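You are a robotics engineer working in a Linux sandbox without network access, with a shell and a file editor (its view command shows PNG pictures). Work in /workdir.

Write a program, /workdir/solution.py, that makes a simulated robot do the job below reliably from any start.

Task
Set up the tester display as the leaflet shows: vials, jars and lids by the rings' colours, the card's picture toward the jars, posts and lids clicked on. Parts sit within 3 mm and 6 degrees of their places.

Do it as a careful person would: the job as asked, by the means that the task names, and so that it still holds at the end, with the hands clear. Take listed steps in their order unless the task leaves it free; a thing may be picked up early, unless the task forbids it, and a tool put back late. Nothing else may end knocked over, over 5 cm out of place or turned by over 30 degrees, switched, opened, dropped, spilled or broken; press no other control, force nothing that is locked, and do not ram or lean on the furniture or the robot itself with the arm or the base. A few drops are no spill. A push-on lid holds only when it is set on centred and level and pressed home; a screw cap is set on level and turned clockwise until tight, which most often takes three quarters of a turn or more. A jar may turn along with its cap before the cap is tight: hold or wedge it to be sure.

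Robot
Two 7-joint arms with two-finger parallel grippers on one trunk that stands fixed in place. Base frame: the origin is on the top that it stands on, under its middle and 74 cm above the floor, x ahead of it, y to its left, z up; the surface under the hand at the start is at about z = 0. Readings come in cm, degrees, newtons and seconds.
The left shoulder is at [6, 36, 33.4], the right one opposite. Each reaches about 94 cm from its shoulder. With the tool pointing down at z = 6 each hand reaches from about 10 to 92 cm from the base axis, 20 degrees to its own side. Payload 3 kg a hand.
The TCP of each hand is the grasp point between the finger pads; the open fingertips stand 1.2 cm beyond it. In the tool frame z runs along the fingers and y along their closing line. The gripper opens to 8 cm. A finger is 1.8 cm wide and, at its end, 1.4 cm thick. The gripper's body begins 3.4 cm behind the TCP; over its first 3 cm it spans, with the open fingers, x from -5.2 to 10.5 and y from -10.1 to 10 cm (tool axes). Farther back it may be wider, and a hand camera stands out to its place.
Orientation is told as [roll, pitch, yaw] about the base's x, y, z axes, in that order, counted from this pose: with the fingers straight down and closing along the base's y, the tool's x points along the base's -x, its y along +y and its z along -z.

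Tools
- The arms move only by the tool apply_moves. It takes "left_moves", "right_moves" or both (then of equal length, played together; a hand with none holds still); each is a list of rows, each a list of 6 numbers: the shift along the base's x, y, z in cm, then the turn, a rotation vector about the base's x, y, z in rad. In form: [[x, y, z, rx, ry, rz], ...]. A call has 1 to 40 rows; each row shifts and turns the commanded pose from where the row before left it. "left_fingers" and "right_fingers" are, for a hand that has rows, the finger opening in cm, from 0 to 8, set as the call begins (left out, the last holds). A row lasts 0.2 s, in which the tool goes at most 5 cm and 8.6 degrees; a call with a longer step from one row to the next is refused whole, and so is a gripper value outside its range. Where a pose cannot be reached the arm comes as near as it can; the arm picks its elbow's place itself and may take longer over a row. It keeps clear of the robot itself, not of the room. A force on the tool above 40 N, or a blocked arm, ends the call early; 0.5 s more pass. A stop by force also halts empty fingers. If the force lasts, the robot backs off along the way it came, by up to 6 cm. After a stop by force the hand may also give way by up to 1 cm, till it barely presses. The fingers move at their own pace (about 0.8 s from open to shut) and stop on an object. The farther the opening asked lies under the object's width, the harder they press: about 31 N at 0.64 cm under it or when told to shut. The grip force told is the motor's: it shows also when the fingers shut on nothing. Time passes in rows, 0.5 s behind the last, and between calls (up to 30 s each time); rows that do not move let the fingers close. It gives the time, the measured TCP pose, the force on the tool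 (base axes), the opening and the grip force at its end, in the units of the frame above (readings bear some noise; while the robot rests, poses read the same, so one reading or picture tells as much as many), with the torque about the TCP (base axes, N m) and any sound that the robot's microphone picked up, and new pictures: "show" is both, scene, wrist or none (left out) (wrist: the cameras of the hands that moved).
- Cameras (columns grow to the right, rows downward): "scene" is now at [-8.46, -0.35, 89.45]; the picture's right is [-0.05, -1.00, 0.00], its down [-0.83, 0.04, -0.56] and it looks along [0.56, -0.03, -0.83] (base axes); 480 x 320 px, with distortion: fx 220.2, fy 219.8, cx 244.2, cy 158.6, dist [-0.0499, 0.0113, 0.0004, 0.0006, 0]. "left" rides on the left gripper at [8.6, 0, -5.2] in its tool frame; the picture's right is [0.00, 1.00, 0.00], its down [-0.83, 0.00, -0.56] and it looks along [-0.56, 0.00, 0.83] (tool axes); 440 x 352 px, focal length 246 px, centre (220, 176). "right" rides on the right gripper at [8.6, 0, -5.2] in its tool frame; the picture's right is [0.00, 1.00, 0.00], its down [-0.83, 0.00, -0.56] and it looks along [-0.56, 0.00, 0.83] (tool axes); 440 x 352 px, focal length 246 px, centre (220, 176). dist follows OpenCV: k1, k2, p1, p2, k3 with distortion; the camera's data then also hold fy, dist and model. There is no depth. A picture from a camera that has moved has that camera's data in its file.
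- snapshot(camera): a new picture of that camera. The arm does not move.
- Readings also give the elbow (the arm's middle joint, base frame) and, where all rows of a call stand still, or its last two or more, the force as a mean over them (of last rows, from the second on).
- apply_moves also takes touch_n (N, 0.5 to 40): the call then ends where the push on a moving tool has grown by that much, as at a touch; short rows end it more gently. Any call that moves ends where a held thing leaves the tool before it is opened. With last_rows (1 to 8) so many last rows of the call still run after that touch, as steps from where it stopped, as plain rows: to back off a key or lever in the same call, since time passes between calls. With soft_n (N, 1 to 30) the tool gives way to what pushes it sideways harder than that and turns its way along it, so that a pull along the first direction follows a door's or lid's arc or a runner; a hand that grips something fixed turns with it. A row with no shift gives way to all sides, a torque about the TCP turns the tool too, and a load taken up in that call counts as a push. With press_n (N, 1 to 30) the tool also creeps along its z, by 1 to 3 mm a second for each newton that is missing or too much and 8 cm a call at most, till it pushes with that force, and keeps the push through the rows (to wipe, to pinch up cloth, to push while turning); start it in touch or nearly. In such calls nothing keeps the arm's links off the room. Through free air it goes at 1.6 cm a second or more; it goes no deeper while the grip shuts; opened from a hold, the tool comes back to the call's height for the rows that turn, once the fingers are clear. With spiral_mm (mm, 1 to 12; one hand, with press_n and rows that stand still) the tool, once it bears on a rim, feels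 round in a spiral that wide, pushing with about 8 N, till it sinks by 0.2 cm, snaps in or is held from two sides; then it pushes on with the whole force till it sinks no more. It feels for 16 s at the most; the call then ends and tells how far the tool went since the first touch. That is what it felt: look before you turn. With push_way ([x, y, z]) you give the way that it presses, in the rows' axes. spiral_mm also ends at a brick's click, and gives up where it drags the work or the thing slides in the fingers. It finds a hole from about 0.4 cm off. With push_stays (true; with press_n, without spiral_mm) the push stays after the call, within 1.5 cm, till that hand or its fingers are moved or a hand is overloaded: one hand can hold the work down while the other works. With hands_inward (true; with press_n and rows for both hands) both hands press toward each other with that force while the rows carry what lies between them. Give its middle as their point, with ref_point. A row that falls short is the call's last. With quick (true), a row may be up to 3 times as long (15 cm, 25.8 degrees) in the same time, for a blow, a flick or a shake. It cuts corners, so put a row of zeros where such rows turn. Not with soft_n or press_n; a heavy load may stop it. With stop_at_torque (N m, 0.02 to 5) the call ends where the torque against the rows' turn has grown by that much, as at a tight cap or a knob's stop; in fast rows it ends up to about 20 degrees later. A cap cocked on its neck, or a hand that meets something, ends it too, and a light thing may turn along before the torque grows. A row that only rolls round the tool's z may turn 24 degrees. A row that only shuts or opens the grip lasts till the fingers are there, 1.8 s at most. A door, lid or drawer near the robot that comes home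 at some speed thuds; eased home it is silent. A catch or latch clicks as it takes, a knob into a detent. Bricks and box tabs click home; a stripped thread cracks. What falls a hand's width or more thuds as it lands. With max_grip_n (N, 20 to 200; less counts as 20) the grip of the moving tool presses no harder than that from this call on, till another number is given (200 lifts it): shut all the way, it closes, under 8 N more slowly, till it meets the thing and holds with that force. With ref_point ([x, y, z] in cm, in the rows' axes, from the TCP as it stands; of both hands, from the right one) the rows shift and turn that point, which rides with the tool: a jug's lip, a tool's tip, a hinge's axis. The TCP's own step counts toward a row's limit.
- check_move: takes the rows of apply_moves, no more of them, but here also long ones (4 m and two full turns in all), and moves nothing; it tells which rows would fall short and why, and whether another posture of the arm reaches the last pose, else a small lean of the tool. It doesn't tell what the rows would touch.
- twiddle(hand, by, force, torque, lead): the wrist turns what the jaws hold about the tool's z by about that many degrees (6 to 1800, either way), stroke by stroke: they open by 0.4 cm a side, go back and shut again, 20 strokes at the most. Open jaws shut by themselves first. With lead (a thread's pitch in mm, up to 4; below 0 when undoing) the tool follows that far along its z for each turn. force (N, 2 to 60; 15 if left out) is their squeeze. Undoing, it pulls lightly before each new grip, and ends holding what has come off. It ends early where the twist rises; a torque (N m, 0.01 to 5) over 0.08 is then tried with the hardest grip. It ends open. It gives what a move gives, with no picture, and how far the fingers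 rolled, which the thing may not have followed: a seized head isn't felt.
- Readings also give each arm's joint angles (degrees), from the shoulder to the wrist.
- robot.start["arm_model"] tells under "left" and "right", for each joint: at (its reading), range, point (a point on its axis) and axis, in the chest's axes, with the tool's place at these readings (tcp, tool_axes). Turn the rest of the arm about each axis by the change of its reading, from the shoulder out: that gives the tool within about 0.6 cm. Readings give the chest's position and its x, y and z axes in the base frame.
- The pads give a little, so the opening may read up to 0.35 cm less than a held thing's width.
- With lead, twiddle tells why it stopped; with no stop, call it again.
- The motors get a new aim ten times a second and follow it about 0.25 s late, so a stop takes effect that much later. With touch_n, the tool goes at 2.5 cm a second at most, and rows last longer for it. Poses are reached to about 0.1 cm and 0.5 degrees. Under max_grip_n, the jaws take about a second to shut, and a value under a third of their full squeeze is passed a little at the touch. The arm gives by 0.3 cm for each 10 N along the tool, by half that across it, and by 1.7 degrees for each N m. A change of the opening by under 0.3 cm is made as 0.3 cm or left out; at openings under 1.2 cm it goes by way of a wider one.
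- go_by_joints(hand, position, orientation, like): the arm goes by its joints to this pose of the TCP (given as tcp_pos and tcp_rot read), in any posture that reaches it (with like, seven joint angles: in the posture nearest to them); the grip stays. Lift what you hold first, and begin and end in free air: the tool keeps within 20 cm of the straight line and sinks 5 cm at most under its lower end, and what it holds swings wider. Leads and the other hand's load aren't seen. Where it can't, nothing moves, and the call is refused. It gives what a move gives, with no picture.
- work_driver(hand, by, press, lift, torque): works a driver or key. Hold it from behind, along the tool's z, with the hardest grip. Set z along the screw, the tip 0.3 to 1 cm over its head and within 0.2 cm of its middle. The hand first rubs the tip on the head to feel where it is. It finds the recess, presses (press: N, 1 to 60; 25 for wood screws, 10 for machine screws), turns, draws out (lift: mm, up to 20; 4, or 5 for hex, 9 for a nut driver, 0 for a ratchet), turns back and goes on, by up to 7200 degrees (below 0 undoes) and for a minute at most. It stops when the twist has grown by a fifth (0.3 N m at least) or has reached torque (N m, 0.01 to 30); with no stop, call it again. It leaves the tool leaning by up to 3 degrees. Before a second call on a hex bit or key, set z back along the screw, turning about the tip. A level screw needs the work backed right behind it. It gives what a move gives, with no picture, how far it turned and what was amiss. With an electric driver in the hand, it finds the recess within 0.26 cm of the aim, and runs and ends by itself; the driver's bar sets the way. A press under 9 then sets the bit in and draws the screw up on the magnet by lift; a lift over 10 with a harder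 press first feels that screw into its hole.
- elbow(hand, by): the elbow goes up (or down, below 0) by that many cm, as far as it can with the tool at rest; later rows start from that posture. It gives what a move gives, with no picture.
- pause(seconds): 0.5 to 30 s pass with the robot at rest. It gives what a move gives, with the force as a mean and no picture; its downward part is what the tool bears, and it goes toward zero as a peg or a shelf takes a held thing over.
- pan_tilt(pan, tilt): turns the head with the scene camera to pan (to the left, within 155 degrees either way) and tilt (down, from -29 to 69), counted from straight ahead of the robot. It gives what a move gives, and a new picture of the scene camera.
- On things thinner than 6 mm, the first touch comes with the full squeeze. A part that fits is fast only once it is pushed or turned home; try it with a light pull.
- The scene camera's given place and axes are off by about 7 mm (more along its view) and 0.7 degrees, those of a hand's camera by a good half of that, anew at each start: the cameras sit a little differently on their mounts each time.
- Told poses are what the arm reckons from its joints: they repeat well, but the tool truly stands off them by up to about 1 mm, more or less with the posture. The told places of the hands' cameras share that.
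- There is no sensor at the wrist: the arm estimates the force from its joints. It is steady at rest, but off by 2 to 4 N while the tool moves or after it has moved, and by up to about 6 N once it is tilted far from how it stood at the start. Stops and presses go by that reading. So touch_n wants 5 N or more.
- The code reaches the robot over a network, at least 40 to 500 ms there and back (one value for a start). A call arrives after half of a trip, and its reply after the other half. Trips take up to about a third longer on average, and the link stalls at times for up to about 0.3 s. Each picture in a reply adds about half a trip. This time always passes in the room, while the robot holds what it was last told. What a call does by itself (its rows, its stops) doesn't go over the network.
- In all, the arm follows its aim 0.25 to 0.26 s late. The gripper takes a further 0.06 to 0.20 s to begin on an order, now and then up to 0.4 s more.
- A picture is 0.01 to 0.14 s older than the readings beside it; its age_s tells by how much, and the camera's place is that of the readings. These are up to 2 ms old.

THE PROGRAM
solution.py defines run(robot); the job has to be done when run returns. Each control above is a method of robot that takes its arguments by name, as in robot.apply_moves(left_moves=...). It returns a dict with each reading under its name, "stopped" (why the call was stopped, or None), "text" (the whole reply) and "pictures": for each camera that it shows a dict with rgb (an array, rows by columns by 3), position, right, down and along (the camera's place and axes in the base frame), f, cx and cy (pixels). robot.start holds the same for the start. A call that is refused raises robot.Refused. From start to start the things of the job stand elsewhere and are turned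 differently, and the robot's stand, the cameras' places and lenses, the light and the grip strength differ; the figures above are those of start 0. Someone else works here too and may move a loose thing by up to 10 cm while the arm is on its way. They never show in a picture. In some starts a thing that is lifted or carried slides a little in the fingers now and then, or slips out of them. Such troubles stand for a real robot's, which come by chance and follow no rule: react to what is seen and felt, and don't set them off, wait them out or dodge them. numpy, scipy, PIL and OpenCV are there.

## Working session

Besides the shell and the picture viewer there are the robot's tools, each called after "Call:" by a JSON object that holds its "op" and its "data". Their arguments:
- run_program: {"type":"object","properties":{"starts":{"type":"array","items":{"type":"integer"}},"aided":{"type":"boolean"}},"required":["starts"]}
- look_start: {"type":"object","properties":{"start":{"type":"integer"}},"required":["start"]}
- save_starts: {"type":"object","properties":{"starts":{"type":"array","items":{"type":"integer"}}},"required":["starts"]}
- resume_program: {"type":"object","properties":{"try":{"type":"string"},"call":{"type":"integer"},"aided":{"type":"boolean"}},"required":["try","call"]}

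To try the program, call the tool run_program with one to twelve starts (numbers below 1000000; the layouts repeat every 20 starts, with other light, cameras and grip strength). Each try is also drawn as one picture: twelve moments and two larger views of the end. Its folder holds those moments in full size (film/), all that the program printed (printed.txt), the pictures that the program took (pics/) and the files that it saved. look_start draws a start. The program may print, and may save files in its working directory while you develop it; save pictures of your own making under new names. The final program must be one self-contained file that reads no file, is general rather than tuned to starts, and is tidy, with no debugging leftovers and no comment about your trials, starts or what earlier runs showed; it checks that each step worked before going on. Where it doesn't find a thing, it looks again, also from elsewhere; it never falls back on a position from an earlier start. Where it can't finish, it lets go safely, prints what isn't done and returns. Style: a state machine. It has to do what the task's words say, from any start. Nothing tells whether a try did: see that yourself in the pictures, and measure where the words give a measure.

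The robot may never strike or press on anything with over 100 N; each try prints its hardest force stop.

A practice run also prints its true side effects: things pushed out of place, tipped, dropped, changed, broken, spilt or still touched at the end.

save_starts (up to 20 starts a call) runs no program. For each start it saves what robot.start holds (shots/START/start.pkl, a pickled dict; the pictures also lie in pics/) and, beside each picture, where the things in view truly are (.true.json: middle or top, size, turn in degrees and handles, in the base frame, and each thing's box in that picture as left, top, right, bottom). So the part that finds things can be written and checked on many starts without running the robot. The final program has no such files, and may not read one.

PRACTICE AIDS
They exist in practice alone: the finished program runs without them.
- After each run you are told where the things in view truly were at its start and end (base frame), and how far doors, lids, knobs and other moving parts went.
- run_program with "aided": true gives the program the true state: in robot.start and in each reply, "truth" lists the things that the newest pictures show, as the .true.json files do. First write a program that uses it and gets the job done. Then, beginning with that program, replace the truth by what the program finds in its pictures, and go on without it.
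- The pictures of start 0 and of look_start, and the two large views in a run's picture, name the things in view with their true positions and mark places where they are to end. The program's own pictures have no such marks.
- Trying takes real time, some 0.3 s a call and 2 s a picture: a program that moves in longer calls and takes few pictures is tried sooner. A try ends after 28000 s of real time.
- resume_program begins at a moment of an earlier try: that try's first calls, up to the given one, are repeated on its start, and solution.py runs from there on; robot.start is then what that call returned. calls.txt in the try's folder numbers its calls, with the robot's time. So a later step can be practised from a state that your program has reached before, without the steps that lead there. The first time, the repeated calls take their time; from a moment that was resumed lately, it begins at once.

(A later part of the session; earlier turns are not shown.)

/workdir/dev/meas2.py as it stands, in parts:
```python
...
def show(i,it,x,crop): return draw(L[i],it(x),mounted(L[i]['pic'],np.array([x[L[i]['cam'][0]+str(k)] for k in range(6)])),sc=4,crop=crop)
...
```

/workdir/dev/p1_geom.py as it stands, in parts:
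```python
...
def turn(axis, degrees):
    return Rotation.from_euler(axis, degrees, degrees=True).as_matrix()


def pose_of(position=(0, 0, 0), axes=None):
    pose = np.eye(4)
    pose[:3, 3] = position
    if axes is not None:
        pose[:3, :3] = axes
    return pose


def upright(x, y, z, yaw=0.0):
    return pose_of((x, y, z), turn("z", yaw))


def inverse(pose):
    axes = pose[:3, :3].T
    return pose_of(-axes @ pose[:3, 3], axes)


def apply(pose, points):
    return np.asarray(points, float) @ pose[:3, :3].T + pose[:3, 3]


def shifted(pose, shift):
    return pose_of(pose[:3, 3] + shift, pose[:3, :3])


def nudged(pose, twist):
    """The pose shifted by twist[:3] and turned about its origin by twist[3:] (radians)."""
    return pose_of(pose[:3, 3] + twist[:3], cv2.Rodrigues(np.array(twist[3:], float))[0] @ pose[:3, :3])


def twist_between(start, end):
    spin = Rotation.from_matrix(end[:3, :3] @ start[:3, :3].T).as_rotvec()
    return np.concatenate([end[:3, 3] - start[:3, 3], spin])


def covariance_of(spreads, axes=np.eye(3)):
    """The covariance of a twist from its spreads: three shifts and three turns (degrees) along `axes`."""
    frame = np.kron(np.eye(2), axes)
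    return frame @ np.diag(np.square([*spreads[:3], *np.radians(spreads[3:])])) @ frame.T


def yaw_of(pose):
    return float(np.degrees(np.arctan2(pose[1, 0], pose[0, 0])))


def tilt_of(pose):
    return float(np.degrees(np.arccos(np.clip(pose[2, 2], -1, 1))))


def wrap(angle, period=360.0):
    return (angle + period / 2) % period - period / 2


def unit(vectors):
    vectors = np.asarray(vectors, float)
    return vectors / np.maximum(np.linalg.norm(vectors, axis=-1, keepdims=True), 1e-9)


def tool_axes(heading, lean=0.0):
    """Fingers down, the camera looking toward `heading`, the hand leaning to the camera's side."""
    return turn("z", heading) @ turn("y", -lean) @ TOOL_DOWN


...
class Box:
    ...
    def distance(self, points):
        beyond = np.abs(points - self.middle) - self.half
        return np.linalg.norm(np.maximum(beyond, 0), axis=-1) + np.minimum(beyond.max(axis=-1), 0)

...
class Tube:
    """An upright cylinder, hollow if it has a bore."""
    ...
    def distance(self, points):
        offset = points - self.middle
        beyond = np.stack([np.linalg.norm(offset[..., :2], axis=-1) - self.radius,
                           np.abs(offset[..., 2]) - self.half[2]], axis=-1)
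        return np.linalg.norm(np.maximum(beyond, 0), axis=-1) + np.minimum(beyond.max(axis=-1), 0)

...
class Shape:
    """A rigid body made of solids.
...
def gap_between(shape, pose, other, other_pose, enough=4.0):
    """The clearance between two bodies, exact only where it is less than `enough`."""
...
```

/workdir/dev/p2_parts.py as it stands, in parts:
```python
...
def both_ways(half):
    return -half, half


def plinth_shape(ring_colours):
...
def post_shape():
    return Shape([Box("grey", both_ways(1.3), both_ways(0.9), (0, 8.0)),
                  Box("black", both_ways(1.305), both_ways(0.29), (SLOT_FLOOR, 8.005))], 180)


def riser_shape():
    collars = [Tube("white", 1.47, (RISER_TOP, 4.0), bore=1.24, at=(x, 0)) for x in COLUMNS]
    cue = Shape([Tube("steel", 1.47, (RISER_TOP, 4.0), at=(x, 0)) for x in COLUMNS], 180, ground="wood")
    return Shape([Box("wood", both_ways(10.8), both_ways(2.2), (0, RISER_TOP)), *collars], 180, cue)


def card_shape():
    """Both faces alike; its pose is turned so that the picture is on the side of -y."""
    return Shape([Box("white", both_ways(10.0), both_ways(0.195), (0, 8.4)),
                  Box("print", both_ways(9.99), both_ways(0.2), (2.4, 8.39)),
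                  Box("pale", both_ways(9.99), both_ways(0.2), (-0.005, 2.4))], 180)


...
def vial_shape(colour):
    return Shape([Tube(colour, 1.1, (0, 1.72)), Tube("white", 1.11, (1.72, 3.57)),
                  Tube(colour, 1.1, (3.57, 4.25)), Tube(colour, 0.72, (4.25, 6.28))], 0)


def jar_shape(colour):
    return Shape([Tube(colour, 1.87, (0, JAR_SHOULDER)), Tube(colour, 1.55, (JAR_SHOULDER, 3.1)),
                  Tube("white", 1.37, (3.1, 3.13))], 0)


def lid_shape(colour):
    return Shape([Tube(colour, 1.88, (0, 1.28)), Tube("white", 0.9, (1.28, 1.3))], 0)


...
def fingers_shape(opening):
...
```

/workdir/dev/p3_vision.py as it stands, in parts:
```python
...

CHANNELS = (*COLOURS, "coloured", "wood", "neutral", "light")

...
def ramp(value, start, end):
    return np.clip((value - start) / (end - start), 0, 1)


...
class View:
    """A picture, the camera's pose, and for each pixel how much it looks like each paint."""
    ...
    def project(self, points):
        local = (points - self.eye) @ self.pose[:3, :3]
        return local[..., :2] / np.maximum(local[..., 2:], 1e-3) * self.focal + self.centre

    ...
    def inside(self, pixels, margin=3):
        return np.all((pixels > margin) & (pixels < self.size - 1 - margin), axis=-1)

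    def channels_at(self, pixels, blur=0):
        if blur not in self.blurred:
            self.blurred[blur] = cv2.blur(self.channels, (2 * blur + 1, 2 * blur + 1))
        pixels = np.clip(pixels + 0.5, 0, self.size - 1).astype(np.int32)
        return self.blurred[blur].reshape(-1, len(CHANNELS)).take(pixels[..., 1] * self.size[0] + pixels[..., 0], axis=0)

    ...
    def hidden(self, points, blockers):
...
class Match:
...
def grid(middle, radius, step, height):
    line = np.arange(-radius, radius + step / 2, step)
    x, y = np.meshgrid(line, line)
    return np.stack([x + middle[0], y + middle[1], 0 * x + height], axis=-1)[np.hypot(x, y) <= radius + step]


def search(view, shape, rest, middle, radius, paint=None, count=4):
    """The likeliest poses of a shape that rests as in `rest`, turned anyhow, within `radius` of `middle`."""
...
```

```bash
cd /workdir; cat > dev/p4_arm.py <<'E'


# ------------------------------------------------------------------------------------- arms

FLYING_HEIGHT = 34.0                # above everything on the table
GIVE_PER_NEWTON = (0.015, 0.015, 0.03)


class Trouble(Exception):
    """A step did not work out."""


def heading_of(tool):
    return float(np.degrees(np.arctan2(-tool[0, 1], tool[1, 1])))


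class Arm:
    """One arm: its kinematics, its latest readings and its plain moves."""

    def __init__(self, robot, name):
        self.robot, self.name = robot, name
        model = robot.start["arm_model"][name]
        chest = pose_of(robot.start["chest position"], np.array(robot.start["chest axes"]).T)
        self.zero, self.limits = np.array(model["at"]), np.array(model["range"])
        self.axes, self.points = unit(model["axis"]) @ chest[:3, :3].T, apply(chest, model["point"])
        self.tool = chest @ pose_of(model["tcp"], Rotation.from_matrix(np.array(model["tool_axes"]).T).as_matrix())
        self.shoulder = self.points[1]
        self.gains, self.mount = np.ones(3), np.eye(4)
        self.held = self.hold = None        # the thing in the fingers, and its pose in the tool's frame
        self.parked = False
        self.read(robot.start)

    def read(self, reply):
        def reading(key):
            return np.array(reply[f"{self.name}_{key}"], float)

        self.pose = pose_of(reading("tcp_pos"), turn("xyz", reading("tcp_rot")) @ TOOL_DOWN)
        self.joints, self.force, self.gap = reading("joint angles"), reading("wrist_force"), float(reading("finger_gap"))
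        if self.held:
            self.held.pose = self.pose @ self.hold
        return reply

    def forward(self, joints):
        """The tool's pose at these joint angles, and each joint's axis and a point on it."""
        moved, axes, points = np.eye(4), [], []
        for axis, point, angle in zip(self.axes, self.points, np.radians(joints - self.zero)):
            axes.append(moved[:3, :3] @ axis)
            points.append(apply(moved, point))
            spin = cv2.Rodrigues(axis * angle)[0]
            moved = moved @ pose_of(point - spin @ point, spin)
        return moved @ self.tool, np.array(axes), np.array(points)

    def bearing_of(self, tool):
        wrist = apply(tool, (0, 0, -20)) - self.shoulder
        return float(np.degrees(np.arctan2(wrist[1], wrist[0])))

    def solve(self, goal):
        """The joint angles that reach a tool pose with the elbow up, or None."""
        joints = np.array([self.bearing_of(goal) * self.axes[0, 2], 15, 0, 115, 0, 55, 0])
        joints[6] = (heading_of(goal) - heading_of(self.forward(joints)[0])) * np.sign(self.axes[6, 2])
        moving = [0, 1, 3, 4, 5, 6]
        for _ in range(20):
            tool, axes, points = self.forward(joints)
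            error = twist_between(tool, goal) * [1, 1, 1, 30, 30, 30]
            if np.abs(error).max() < 0.1:
                joints[6] = wrap(joints[6] - self.limits[6].mean()) + self.limits[6].mean()
                return joints if self.leeway(joints) > 0 else None
            jacobian = np.hstack([np.cross(axes, tool[:3, 3] - points), 30 * axes])[moving].T
            step = np.linalg.solve(jacobian.T @ jacobian + np.eye(6), jacobian.T @ error)
            joints[moving] += np.degrees(step) / max(1.0, np.abs(step).max() / 0.5)
        return None

    def leeway(self, joints):
        """By how many degrees a posture stays off the joints' limits and off the stretched arm."""
        return min((joints - self.limits[:, 0]).min() - 3, (self.limits[:, 1] - joints).min() - 3, joints[3] - 35)

    def swing(self, start, goal):
        """The change of heading from the tool's present pose to a goal that keeps the wrist in range."""
        change, joints = wrap(heading_of(goal) - heading_of(start)), self.solve(goal)
        if joints is None:
            return change
        likely = self.bearing_of(goal) - self.bearing_of(start) + (joints[6] - self.joints[6]) * np.sign(self.axes[6, 2])
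        return likely + wrap(change - likely)

    def line(self, start, goal, step=4.0, angle=8.0):
        """Tool poses from `start` to `goal`, at most `step` cm and `angle` degrees apart."""
        swing = self.swing(start, goal)
        rest = twist_between(start, pose_of(goal[:3, 3], turn("z", -swing) @ goal[:3, :3]))
        count = int(max(np.linalg.norm(rest[:3]) / step, (abs(swing) + np.degrees(np.linalg.norm(rest[3:]))) / angle)) + 1
        return [nudged(nudged(start, share * rest), [0, 0, 0, 0, 0, share * np.radians(swing)])
                for share in np.linspace(0, 1, count + 1)]

    def play(self, rows, fingers=None, **options):
        if fingers is not None:
            options[f"{self.name}_fingers"] = float(np.clip(fingers, 0, 8))
        self.parked = False
        for first in range(0, len(rows), 40):
            batch = [[float(value) for value in row] for row in rows[first:first + 40]]
            reply = self.read(self.robot.apply_moves(**{f"{self.name}_moves": batch}, **options))
            if reply["stopped"]:
                break
        return reply

    def steer(self, goal, step=4.0, **options):
        poses = self.line(self.pose, goal, step)
        return self.play([twist_between(*pair) for pair in zip(poses, poses[1:])], **options)

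    def miss(self, goal):
        twist = twist_between(self.pose, goal)
        return np.linalg.norm(twist[:3]) + 10 * np.linalg.norm(twist[3:])

    def glide(self, goal, step=4.0, **options):
        """Goes straight to a pose through free air."""
        for _ in range(2):
            reply = self.steer(goal, step, **options)
            if reply["stopped"]:
                raise Trouble(f"the {self.name} hand was stopped: {reply['stopped']}")
            if self.miss(goal) < 0.5:
                return
        raise Trouble(f"the {self.name} hand does not reach its goal")

    def settle(self, goal, point):
        """Works off the servo's dead band, so that a point of the tool's frame is just where the goal has it."""
        for _ in range(4):
            if np.linalg.norm((apply(goal, point) - apply(self.pose, point))[:2]) < 0.03 and self.miss(goal) < 0.2:
                return
            self.glide(goal)

    def rise(self, height, step=4.0):
        if self.pose[2, 3] < height - 0.5:
            self.glide(self.within_reach(self.pose, height), step)

    def within_reach(self, tool, height):
        """The tool pose at another height, drawn toward the middle of the arm's range if need be."""
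        tool = shifted(tool, (height - tool[2, 3]) * UP)
        outward = (tool[:3, 3] - self.shoulder) * [1, 1, 0]
        poses = [shifted(tool, share * (55 * unit(outward) - outward)) for share in np.linspace(0, 0.6, 7)]
        return next((pose for pose in poses if self.solve(pose) is not None), tool)

    def fly(self, goal):
        """Takes the empty hand over everything to above a goal, and the elbow up."""
        self.rise(FLYING_HEIGHT)
        above = self.within_reach(goal, max(FLYING_HEIGHT, goal[2, 3]))
        joints = self.solve(above)
        if joints is None:
            raise Trouble(f"the {self.name} hand has no posture for its goal")
        orientation = Rotation.from_matrix(above[:3, :3] @ TOOL_DOWN).as_euler("xyz", degrees=True)
        self.parked = False
        self.read(self.robot.go_by_joints(hand=self.name, position=above[:3, 3].tolist(),
                                          orientation=orientation.tolist(), like=joints.tolist()))

    def park(self):
        """Swings the arm out to its own side."""
        if not self.parked:
            bearing = 35 * np.sign(self.shoulder[1])
            place = self.shoulder * [1, 1, 0] + turn("z", bearing) @ [44, 0, 42]
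            self.fly(pose_of(place, tool_axes(bearing)))
            self.parked = True

    def set_fingers(self, opening):
        self.play([np.zeros(6)], fingers=opening)

    def touch_down(self, goal, newtons=7.0, step=0.25):
        """Goes toward a pose until it touches something; tells whether it did."""
        return bool(self.steer(goal, step, touch_n=newtons)["stopped"])

    def unload(self, free):
        """Takes back the push that the arm still exerts beyond the reading `free`."""
        self.play([np.concatenate([(self.force - free) * GIVE_PER_NEWTON, np.zeros(3)])])

    def picture(self):
        return self.robot.snapshot(camera=self.name)["pictures"][self.name]

    def view(self, picture=None):
        view = View(picture or self.picture(), self.gains, self.mount)
        view.blockers = [(fingers_shape(self.gap), self.pose)]
        return view
E
cat > dev/p5_world.py <<'E'


# ------------------------------------------------------------------------------------ world

WORK_RADIUS = 55.0                  # the parts lie within this distance of the plinth
CAMERA_DOUBT = covariance_of((0.04, 0.04, 0.04, 0.15, 0.15, 0.15))
LOOSE = covariance_of((0.8, 0.8, 0.4, 3, 3, 8))
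STANDING = covariance_of((0.5, 0.5, 0.1, 0.3, 0.3, 2))
SURE, LIKELY = 0.6, 0.45            # scores for a new find, and for a thing seen where it is expected


@dataclass(eq=False)
class Thing:
    kind: str
    shape: Shape
    colour: str = None
    base: "Thing" = None            # what it is to be set on
    seat: np.ndarray = None         # its place there, in the base's frame
    pose: np.ndarray = None
    doubt: np.ndarray = None        # the pose's covariance, in the thing's own axes
    score: float = 0.0              # of the match that found it; 0 while it is missing
    placed: bool = False
    tries: int = 0

    def __str__(self):
        return f"{self.colour} {self.kind}" if self.colour else self.kind

    @property
    def middle(self):
        return apply(self.pose, self.shape.middle)

    def believe(self, pose, covariance):
        frame = np.kron(np.eye(2), pose[:3, :3])
        self.pose, self.doubt = pose, frame.T @ covariance @ frame

    def observe(self, match):
        """Blends a match into the estimate, or starts afresh from it where the two disagree."""
        pose, covariance = match.pose, match.covariance + CAMERA_DOUBT
        if self.score:
            frame = np.kron(np.eye(2), self.pose[:3, :3])
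            known = frame @ self.doubt @ frame.T
            twist, weight = twist_between(self.pose, pose), np.linalg.inv(known + covariance)
            if twist @ weight @ twist < 25:
                pose, covariance = nudged(self.pose, known @ weight @ twist), known - known @ weight @ known
        self.believe(pose, covariance)
        self.score = max(self.score, match.score)

    def resting_pose(self):
        """The estimate without a tilt that is too small to be real; a round thing that lies has -x up."""
        pose, axis = self.pose, self.pose[:3, 2]
        if tilt_of(pose) < 45 and np.linalg.norm(axis[:2]) * self.shape.radius < 0.15:
            pose = pose_of(axes=turn("z", yaw_of(pose)))
        elif tilt_of(pose) >= 45 and not self.shape.symmetry:
            pose = pose_of(axes=turn("z", np.degrees(np.arctan2(axis[1], axis[0]))) @ turn("y", tilt_of(pose)))
        return pose_of(self.middle - pose[:3, :3] @ self.shape.middle, pose[:3, :3])


def rests_of(thing):
    """The ways in which a thing may rest on the table or a board, the usual one first."""
    rests = [upright(0, 0, BOARD_TOP / 2)]
    if thing.kind == "vial":
        rests.append(pose_of((0, 0, BOARD_TOP / 2 + thing.shape.half[0]), turn("y", 90)))
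    return rests


def shows_picture(view, pose):
    """Whether the card's picture is on its side of -y; None if the view is too flat to tell."""
    eye = apply(inverse(pose), view.eye)
    x, z = np.meshgrid(np.linspace(-8.5, 8.5, 18), np.linspace(3.2, 7.6, 6))
    points = np.column_stack([x.ravel(), np.full(x.size, 0.2 * np.sign(eye[1])), z.ravel()])
    pixels = view.project(apply(pose, points))
    clear = view.inside(pixels) & ~view.hidden(apply(pose, points), view.blockers)
    if abs(unit(eye - points.mean(axis=0))[1]) < 0.25 or clear.mean() < 0.5:
        return None
    return bool((view.channels_at(pixels[clear])[:, CHANNELS.index("teal")].mean() > 0.2) == (eye[1] < 0))


class World:
    """What is known to be on the table."""

    def __init__(self, fixtures):
        self.plinth = Thing("plinth", plinth_shape(COLOURS))
        self.parts, self.fixtures = [], list(fixtures)

    def list_parts(self, ring_colours):
        """The parts and their places, in the leaflet's order."""
        plinth = self.plinth
        riser = Thing("riser", riser_shape(), None, plinth, upright(0, RISER_ROW, PLINTH_TOP))
        columns = list(zip(ring_colours, COLUMNS))
        jars = [Thing("jar", jar_shape(colour), colour, plinth, upright(x, RING_ROW, PLINTH_TOP)) for colour, x in columns]
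        self.parts = [
            *(Thing("post", post_shape(), None, plinth, upright(x, POST_ROW, PLINTH_TOP)) for x in both_ways(POST_SPAN)),
            riser,
            Thing("card", card_shape(), None, plinth, upright(0, POST_ROW, PLINTH_TOP + SLOT_FLOOR)),
            *(Thing("vial", vial_shape(colour), colour, riser, upright(x, 0, RISER_TOP)) for colour, x in columns),
            *jars,
            *(Thing("lid", lid_shape(jar.colour), jar.colour, jar, upright(0, 0, JAR_SHOULDER)) for jar in jars)]

    def bodies(self, *but):
        things = [thing for thing in (self.plinth, *self.parts) if thing.score and thing not in but]
        return [(thing.shape, thing.pose) for thing in things] + self.fixtures

    def carry_along(self, base, pose):
        """Gives a thing a new pose, and moves what is set on it likewise."""
        for part in self.parts:
            if part.placed and part.base is base:
                self.carry_along(part, pose @ inverse(base.pose) @ part.pose)
        base.pose = pose

    def match(self, view, thing, doubt=LOOSE):
        return fit(view, thing.shape, thing.pose, doubt, self.bodies(thing))

    def find(self, view, thing, middle, radius):
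        """The best match for a thing in a region, unless a surer find stands there already."""
        best = Match(np.eye(4))
        others = self.bodies(thing)
        for rest in rests_of(thing):
            for pose in search(view, thing.shape, rest, middle, radius, thing.colour):
                match = fit(view, thing.shape, pose, LOOSE, others, reaches=(7, 4, 3, 2, 1.5))
                if match.score > max(best.score, SURE) and all(
                        rival is not self.plinth and not rival.placed and rival.score < match.score - 0.1
                        for rival in self.in_the_way(thing, match.pose)):
                    best = match
            if best.score > 0.8:
                break
        return best

    def in_the_way(self, thing, pose):
        return [other for other in (self.plinth, *self.parts) if other is not thing and other.score
                and gap_between(thing.shape, pose, other.shape, other.pose, 0.0) < -0.35]

    def discover(self, view, thing, middle, radius):
        match = self.find(view, thing, middle, radius)
        if match.score:
            for rival in self.in_the_way(thing, match.pose):
                rival.score = 0.0
            thing.score = 0.0
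            thing.observe(match)
        return bool(match.score)

    def follow(self, view, thing):
        """Brings a loose thing's pose up to date. False if the view should show it and does not."""
        match = self.match(view, thing)
        if match.in_view < 0.4:
            return True
        if match.quality > LIKELY:
            thing.observe(match)
            return True
        return self.discover(view, thing, thing.middle, 12.0)

    def update(self, view, but=()):
        """Follows the loose parts near the camera; gives those that are no longer where they were."""
        near = [part for part in self.parts if part.score and not part.placed and part not in but
                and np.linalg.norm(part.middle - view.eye) < 48 and view.inside(view.project(part.middle))]
        return [part for part in near if not self.follow(view, part)]

    def scan(self, view, middle, radius):
        """Searches a region for all the missing parts, the large ones first."""
        for _ in range(2):
            missing = sorted((part for part in self.parts if not part.score), key=lambda part: part.colour is not None)
            if not [part for part in missing if self.discover(view, part, middle, radius)]:
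                break

    def places_to_search(self, scene):
        """Spots that together cover the work area, first those that show the most wood and colour."""
        points = grid(self.plinth.middle, WORK_RADIUS, 1.5, 1.5)
        points = points[scene.inside(scene.project(points))]
        seen = scene.channels_at(scene.project(points))
        weights = 0.03 + seen[:, CHANNELS.index("wood")] + 10 * seen[:, CHANNELS.index("coloured")]
        spots = grid(self.plinth.middle, WORK_RADIUS - 15, 4.0, 1.5)
        cover = ramp(np.linalg.norm(spots[:, None] - points, axis=2), 26, 8)
        for _ in range(10):
            best = (cover @ weights).argmax()
            weights = weights * (1 - cover[best]) ** 2
            yield spots[best]


def clutter_in(scene, middle):
    """The yellow cloth that lies beside the work, as columns to keep off."""
    points = grid(middle, WORK_RADIUS + 10, 1.0, 4.0)
    points = points[scene.inside(scene.project(points))]
    column, row = np.rint(scene.project(points)).astype(int).T
    cells, counts = np.unique(np.round(points[scene.yellow[row, column] > 0.5, :2] / 5), axis=0, return_counts=True)
    return [(Shape([Tube("cloth", 3.0, (0, 7.0))]), upright(*(5 * cell), 0)) for cell in cells[counts > 10]]


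def best_match(view, shape, middle, radius):
    """The best match for a large thing that stands on the table."""
    doubt = covariance_of((2, 2, 0.5, 0.7, 0.7, 6))
    matches = [fit(view, shape, pose, doubt, reaches=(9, 6, 4, 3, 2, 1.5))
               for pose in search(view, shape, np.eye(4), middle, radius)]
    return max(matches, key=lambda match: match.score, default=Match(np.eye(4)))


def read_rings(views, poses):
    """The turn (0 or 180) that puts the plinth's rings on its side of -y, and their colours along x."""
    angle = np.linspace(0, 2 * np.pi, 24, endpoint=False)
    circle = np.column_stack([2.13 * np.cos(angle), 2.13 * np.sin(angle), np.full(len(angle), 2.0)])
    rings = np.array([circle + [x, RING_ROW, 0] for x in COLUMNS])
    readings = []
    for flip in (0, 180):
        shown = 0
        for view, pose in zip(views, poses):
            points = apply(pose @ upright(0, 0, 0, flip), rings)
            shown = shown + view.channels_at(view.project(points))[..., :len(COLOURS)].mean(axis=1) / len(views)
        order = linear_sum_assignment(-shown)
        readings.append((shown[order].mean(), flip, [COLOURS[index] for index in order[1]]))
    strength, flip, colours = max(readings)
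    if strength < 0.15:
        raise Trouble("the rings' colours cannot be made out")
    return flip, colours


def calibrate(views, matches):
    """How a hand's camera really sits on its mount, and the pose of the thing that all views show."""
    start = upright(*matches[0].pose[:2, 3], 0, yaw_of(matches[0].pose))
    spreads = np.array([0.6, 0.6, 0.6, *np.radians([0.7] * 3), 9, 9, 0.15, *np.radians([0.15, 0.15, 30])])
    weights = [np.linalg.cholesky(np.linalg.inv(match.covariance + CAMERA_DOUBT)).T for match in matches]

    def residuals(values):
        mount, pose = nudged(np.eye(4), values[:6]), nudged(start, values[6:])
        misses = [weight @ twist_between(match.pose, view.pose @ inverse(view.told @ mount) @ pose)
                  for view, match, weight in zip(views, matches, weights)]
        return np.concatenate([*misses, values / spreads])

    values = least_squares(residuals, np.zeros(12), x_scale=spreads, loss="soft_l1", f_scale=2.0).x
    return nudged(np.eye(4), values[:6]), nudged(start, values[6:])
E
cat > dev/p6_plan.py <<'E'


# --------------------------------------------------------------------------------- planning


@dataclass(frozen=True)
class Grip:
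    """Where the TCP is in the part's frame, how the hand is turned there, and the width it spans."""
    x: float
    z: float
    width: float
    heading: float = 0.0
    lean: float = 0.0
    cost: float = 0.0

    @property
    def pose(self):
        return pose_of((self.x, 0, self.z), tool_axes(self.heading, self.lean))


GRIPS = {
    "post": [Grip(0, 6.0, 1.8), Grip(0, 6.0, 2.6, heading=90, cost=0.4), Grip(0, 6.4, 1.8, lean=15, cost=0.6)],
    "riser": [Grip(0, 2.8, 4.4), Grip(2.9, 4.3, 2.94, heading=90, cost=1.5), Grip(-2.9, 4.3, 2.94, heading=90, cost=1.5)],
    "card": [Grip(-2.5, 7.2, 0.4), Grip(2.5, 7.2, 0.4, heading=180)],
    "vial": [Grip(0, 3.6, 2.2, lean=10), Grip(0, 5.6, 1.44, lean=10, cost=0.3),
             *(Grip(-0.55, z, width, lean=lean, cost=1.0 + abs(lean - 48) / 20)
               for z, width in ((5.4, 1.44), (3.2, 2.2)) for lean in (48, 43, 55))],
    "jar": [Grip(0, 2.35, 3.74, lean=8), Grip(0, 2.45, 3.74, lean=16, cost=0.4), Grip(0, 2.35, 3.74, cost=0.4)],
    "lid": [Grip(0, 1.5, 3.76, lean=8), Grip(0, 1.6, 3.76, lean=16, cost=0.4), Grip(0, 1.45, 3.76, cost=0.4)]}
SINKS = {"post": 0.93, "riser": 1.15, "card": 1.8, "vial": 1.2, "jar": 0.77, "lid": 0.7}    # how deep each goes in
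CLICKS = ("post", "lid")
PICK_PLAY, RELEASE_PLAY = 1.3, 0.6  # by how much the fingers open beyond a part's width


@dataclass
class Plan:
    arm: Arm
    grip: Grip
    pick: np.ndarray        # tool poses
    place: np.ndarray
    cost: float


def clearance(shapes, tool, bodies, enough=2.0):
    """The least gap between shapes that ride on the tool and the bodies."""
    return min([enough] + [gap_between(shape, tool @ hold, *body, enough) for shape, hold in shapes for body in bodies])


def hand_shapes(opening):
    return [(HAND_BODY, np.eye(4)), (fingers_shape(opening), np.eye(4))]


def stance_cost(arm, tool, hand, bodies):
    """How awkward it is to have the hand at a pose: inf if it touches something or is out of reach."""
    lowest = [apply(tool, shape.skin)[:, 2].min() for shape, _ in hand]
    if lowest[0] < BOARD_TOP + 0.2 or lowest[1] < 0.05:
        return np.inf
    postures = [arm.solve(shifted(tool, lift * UP)) for lift in (0, 8)]
    if any(joints is None for joints in postures):
        return np.inf
    gap = clearance(hand, tool, bodies)
    elbow, wrist = arm.forward(postures[0])[2][[3, 5]]
    forearm = np.linspace(elbow, wrist, 6)
    gap = min([gap] + [shape.distance(apply(inverse(pose), forearm)) - 7.5 for shape, pose in bodies if shape.radius > 15])
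    if gap < 0.15:
        return np.inf
    return 1.5 * max(0.0, 1.3 - gap) ** 2 + max(0.0, 1 - min(map(arm.leeway, postures)) / 25) ** 2


def cheapest(options, cost_of, limit=np.inf):
    """Of (least cost, option) pairs, the one whose full cost is lowest and under the limit."""
    best = limit, None
    for least, option in sorted(options, key=lambda entry: entry[0]):
        if least >= best[0] - 0.02:
            break
        cost = least + cost_of(option)
        if cost < best[0]:
            best = cost, option
    return best


def spins_of(thing):
    period = 360 if thing.kind == "card" else thing.shape.symmetry or 15
    return [upright(0, 0, 0, spin) for spin in range(0, 360, period)]


def plan_place(world, arm, thing, hold, width, limit=np.inf):
    """The cost and the tool pose for setting a thing on its seat; the camera best looks from the display's front."""
    tools = [thing.base.pose @ thing.seat @ spin @ inverse(hold) for spin in spins_of(thing)]
    front, hand, bodies = yaw_of(world.plinth.pose) + 90, hand_shapes(width + RELEASE_PLAY), world.bodies(thing)
    options = [(0.3 * abs(wrap(heading_of(tool) - front)) / 90 * (not thing.shape.symmetry), tool) for tool in tools]
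    return cheapest(options, lambda tool: stance_cost(arm, tool, hand, bodies), limit)


def plan_transfer(world, arms, thing):
    """The best hand and grip for taking a thing to its seat, or None."""
    best, rest, bodies = None, thing.resting_pose(), world.bodies(thing)
    for grip in GRIPS[thing.kind]:
        hand = hand_shapes(grip.width + PICK_PLAY)
        picks = [rest @ spin @ grip.pose for spin in spins_of(thing)]
        picks = [tool for tool in picks if abs(tool[2, 1]) < 0.3 and tool[2, 2] < -0.5]
        for arm in sorted(arms, key=lambda arm: np.linalg.norm(arm.shoulder - thing.middle)) if picks else ():
            least = grip.cost + np.linalg.norm(arm.shoulder - thing.middle) / 100
            limit = best.cost - least if best else np.inf
            place_cost, place = plan_place(world, arm, thing, inverse(grip.pose), grip.width, limit)
            if place is None:
                continue
            wrist = arm.solve(place)[6] + (arm.bearing_of(place) - heading_of(place)) * np.sign(arm.axes[6, 2])
            options = []
            for tool in picks:
                angle = wrist + (heading_of(tool) - arm.bearing_of(tool)) * np.sign(arm.axes[6, 2])
                angle = wrap(angle - arm.limits[6].mean()) + arm.limits[6].mean()
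                options.append((0.4 * abs(angle - arm.solve(place)[6]) / 180, tool))
            pick_cost, pick = cheapest(options, lambda tool: stance_cost(arm, tool, hand, bodies), limit - place_cost)
            if pick is not None:
                best = Plan(arm, grip, pick, place, least + place_cost + pick_cost)
    return best


def plan_look(world, arms, point, distance, lean, headings):
    """The hand and tool pose from which a camera sees a point, given (cost, heading) pairs."""
    options = []
    for cost, heading in headings:
        axes = tool_axes(heading, lean)
        tool = pose_of(point - axes @ apply(CAMERA_IN_TOOL, (0, -0.08 * distance, distance)), axes)
        options += [(cost + np.linalg.norm(arm.shoulder - point) / 50, (arm, tool)) for arm in arms]
    hand, bodies = hand_shapes(8), world.bodies()
    return cheapest(options, lambda option: 3 * stance_cost(*option, hand, bodies))[1]


def plan_route(arm, goal, bodies):
    """The lowest height at which the hand and its load can cross to above a goal."""
    shapes = hand_shapes(arm.gap) + ([(arm.held.shape, arm.hold)] if arm.held else [])
    hangs = arm.pose[2, 3] - min(apply(arm.pose @ hold, shape.skin)[:, 2].min() for shape, hold in shapes)
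    height = max(arm.pose[2, 3], goal[2, 3], hangs + BOARD_TOP + 2.0)
    path = arm.line(arm.pose, goal, 2.0, 8.0)
    for tool in path:
        while height < FLYING_HEIGHT and clearance(shapes, shifted(tool, (height - tool[2, 3]) * UP), bodies, 1.5) < 1.5:
            height += 1.0
    return height
E
```

```text
(no output)
```

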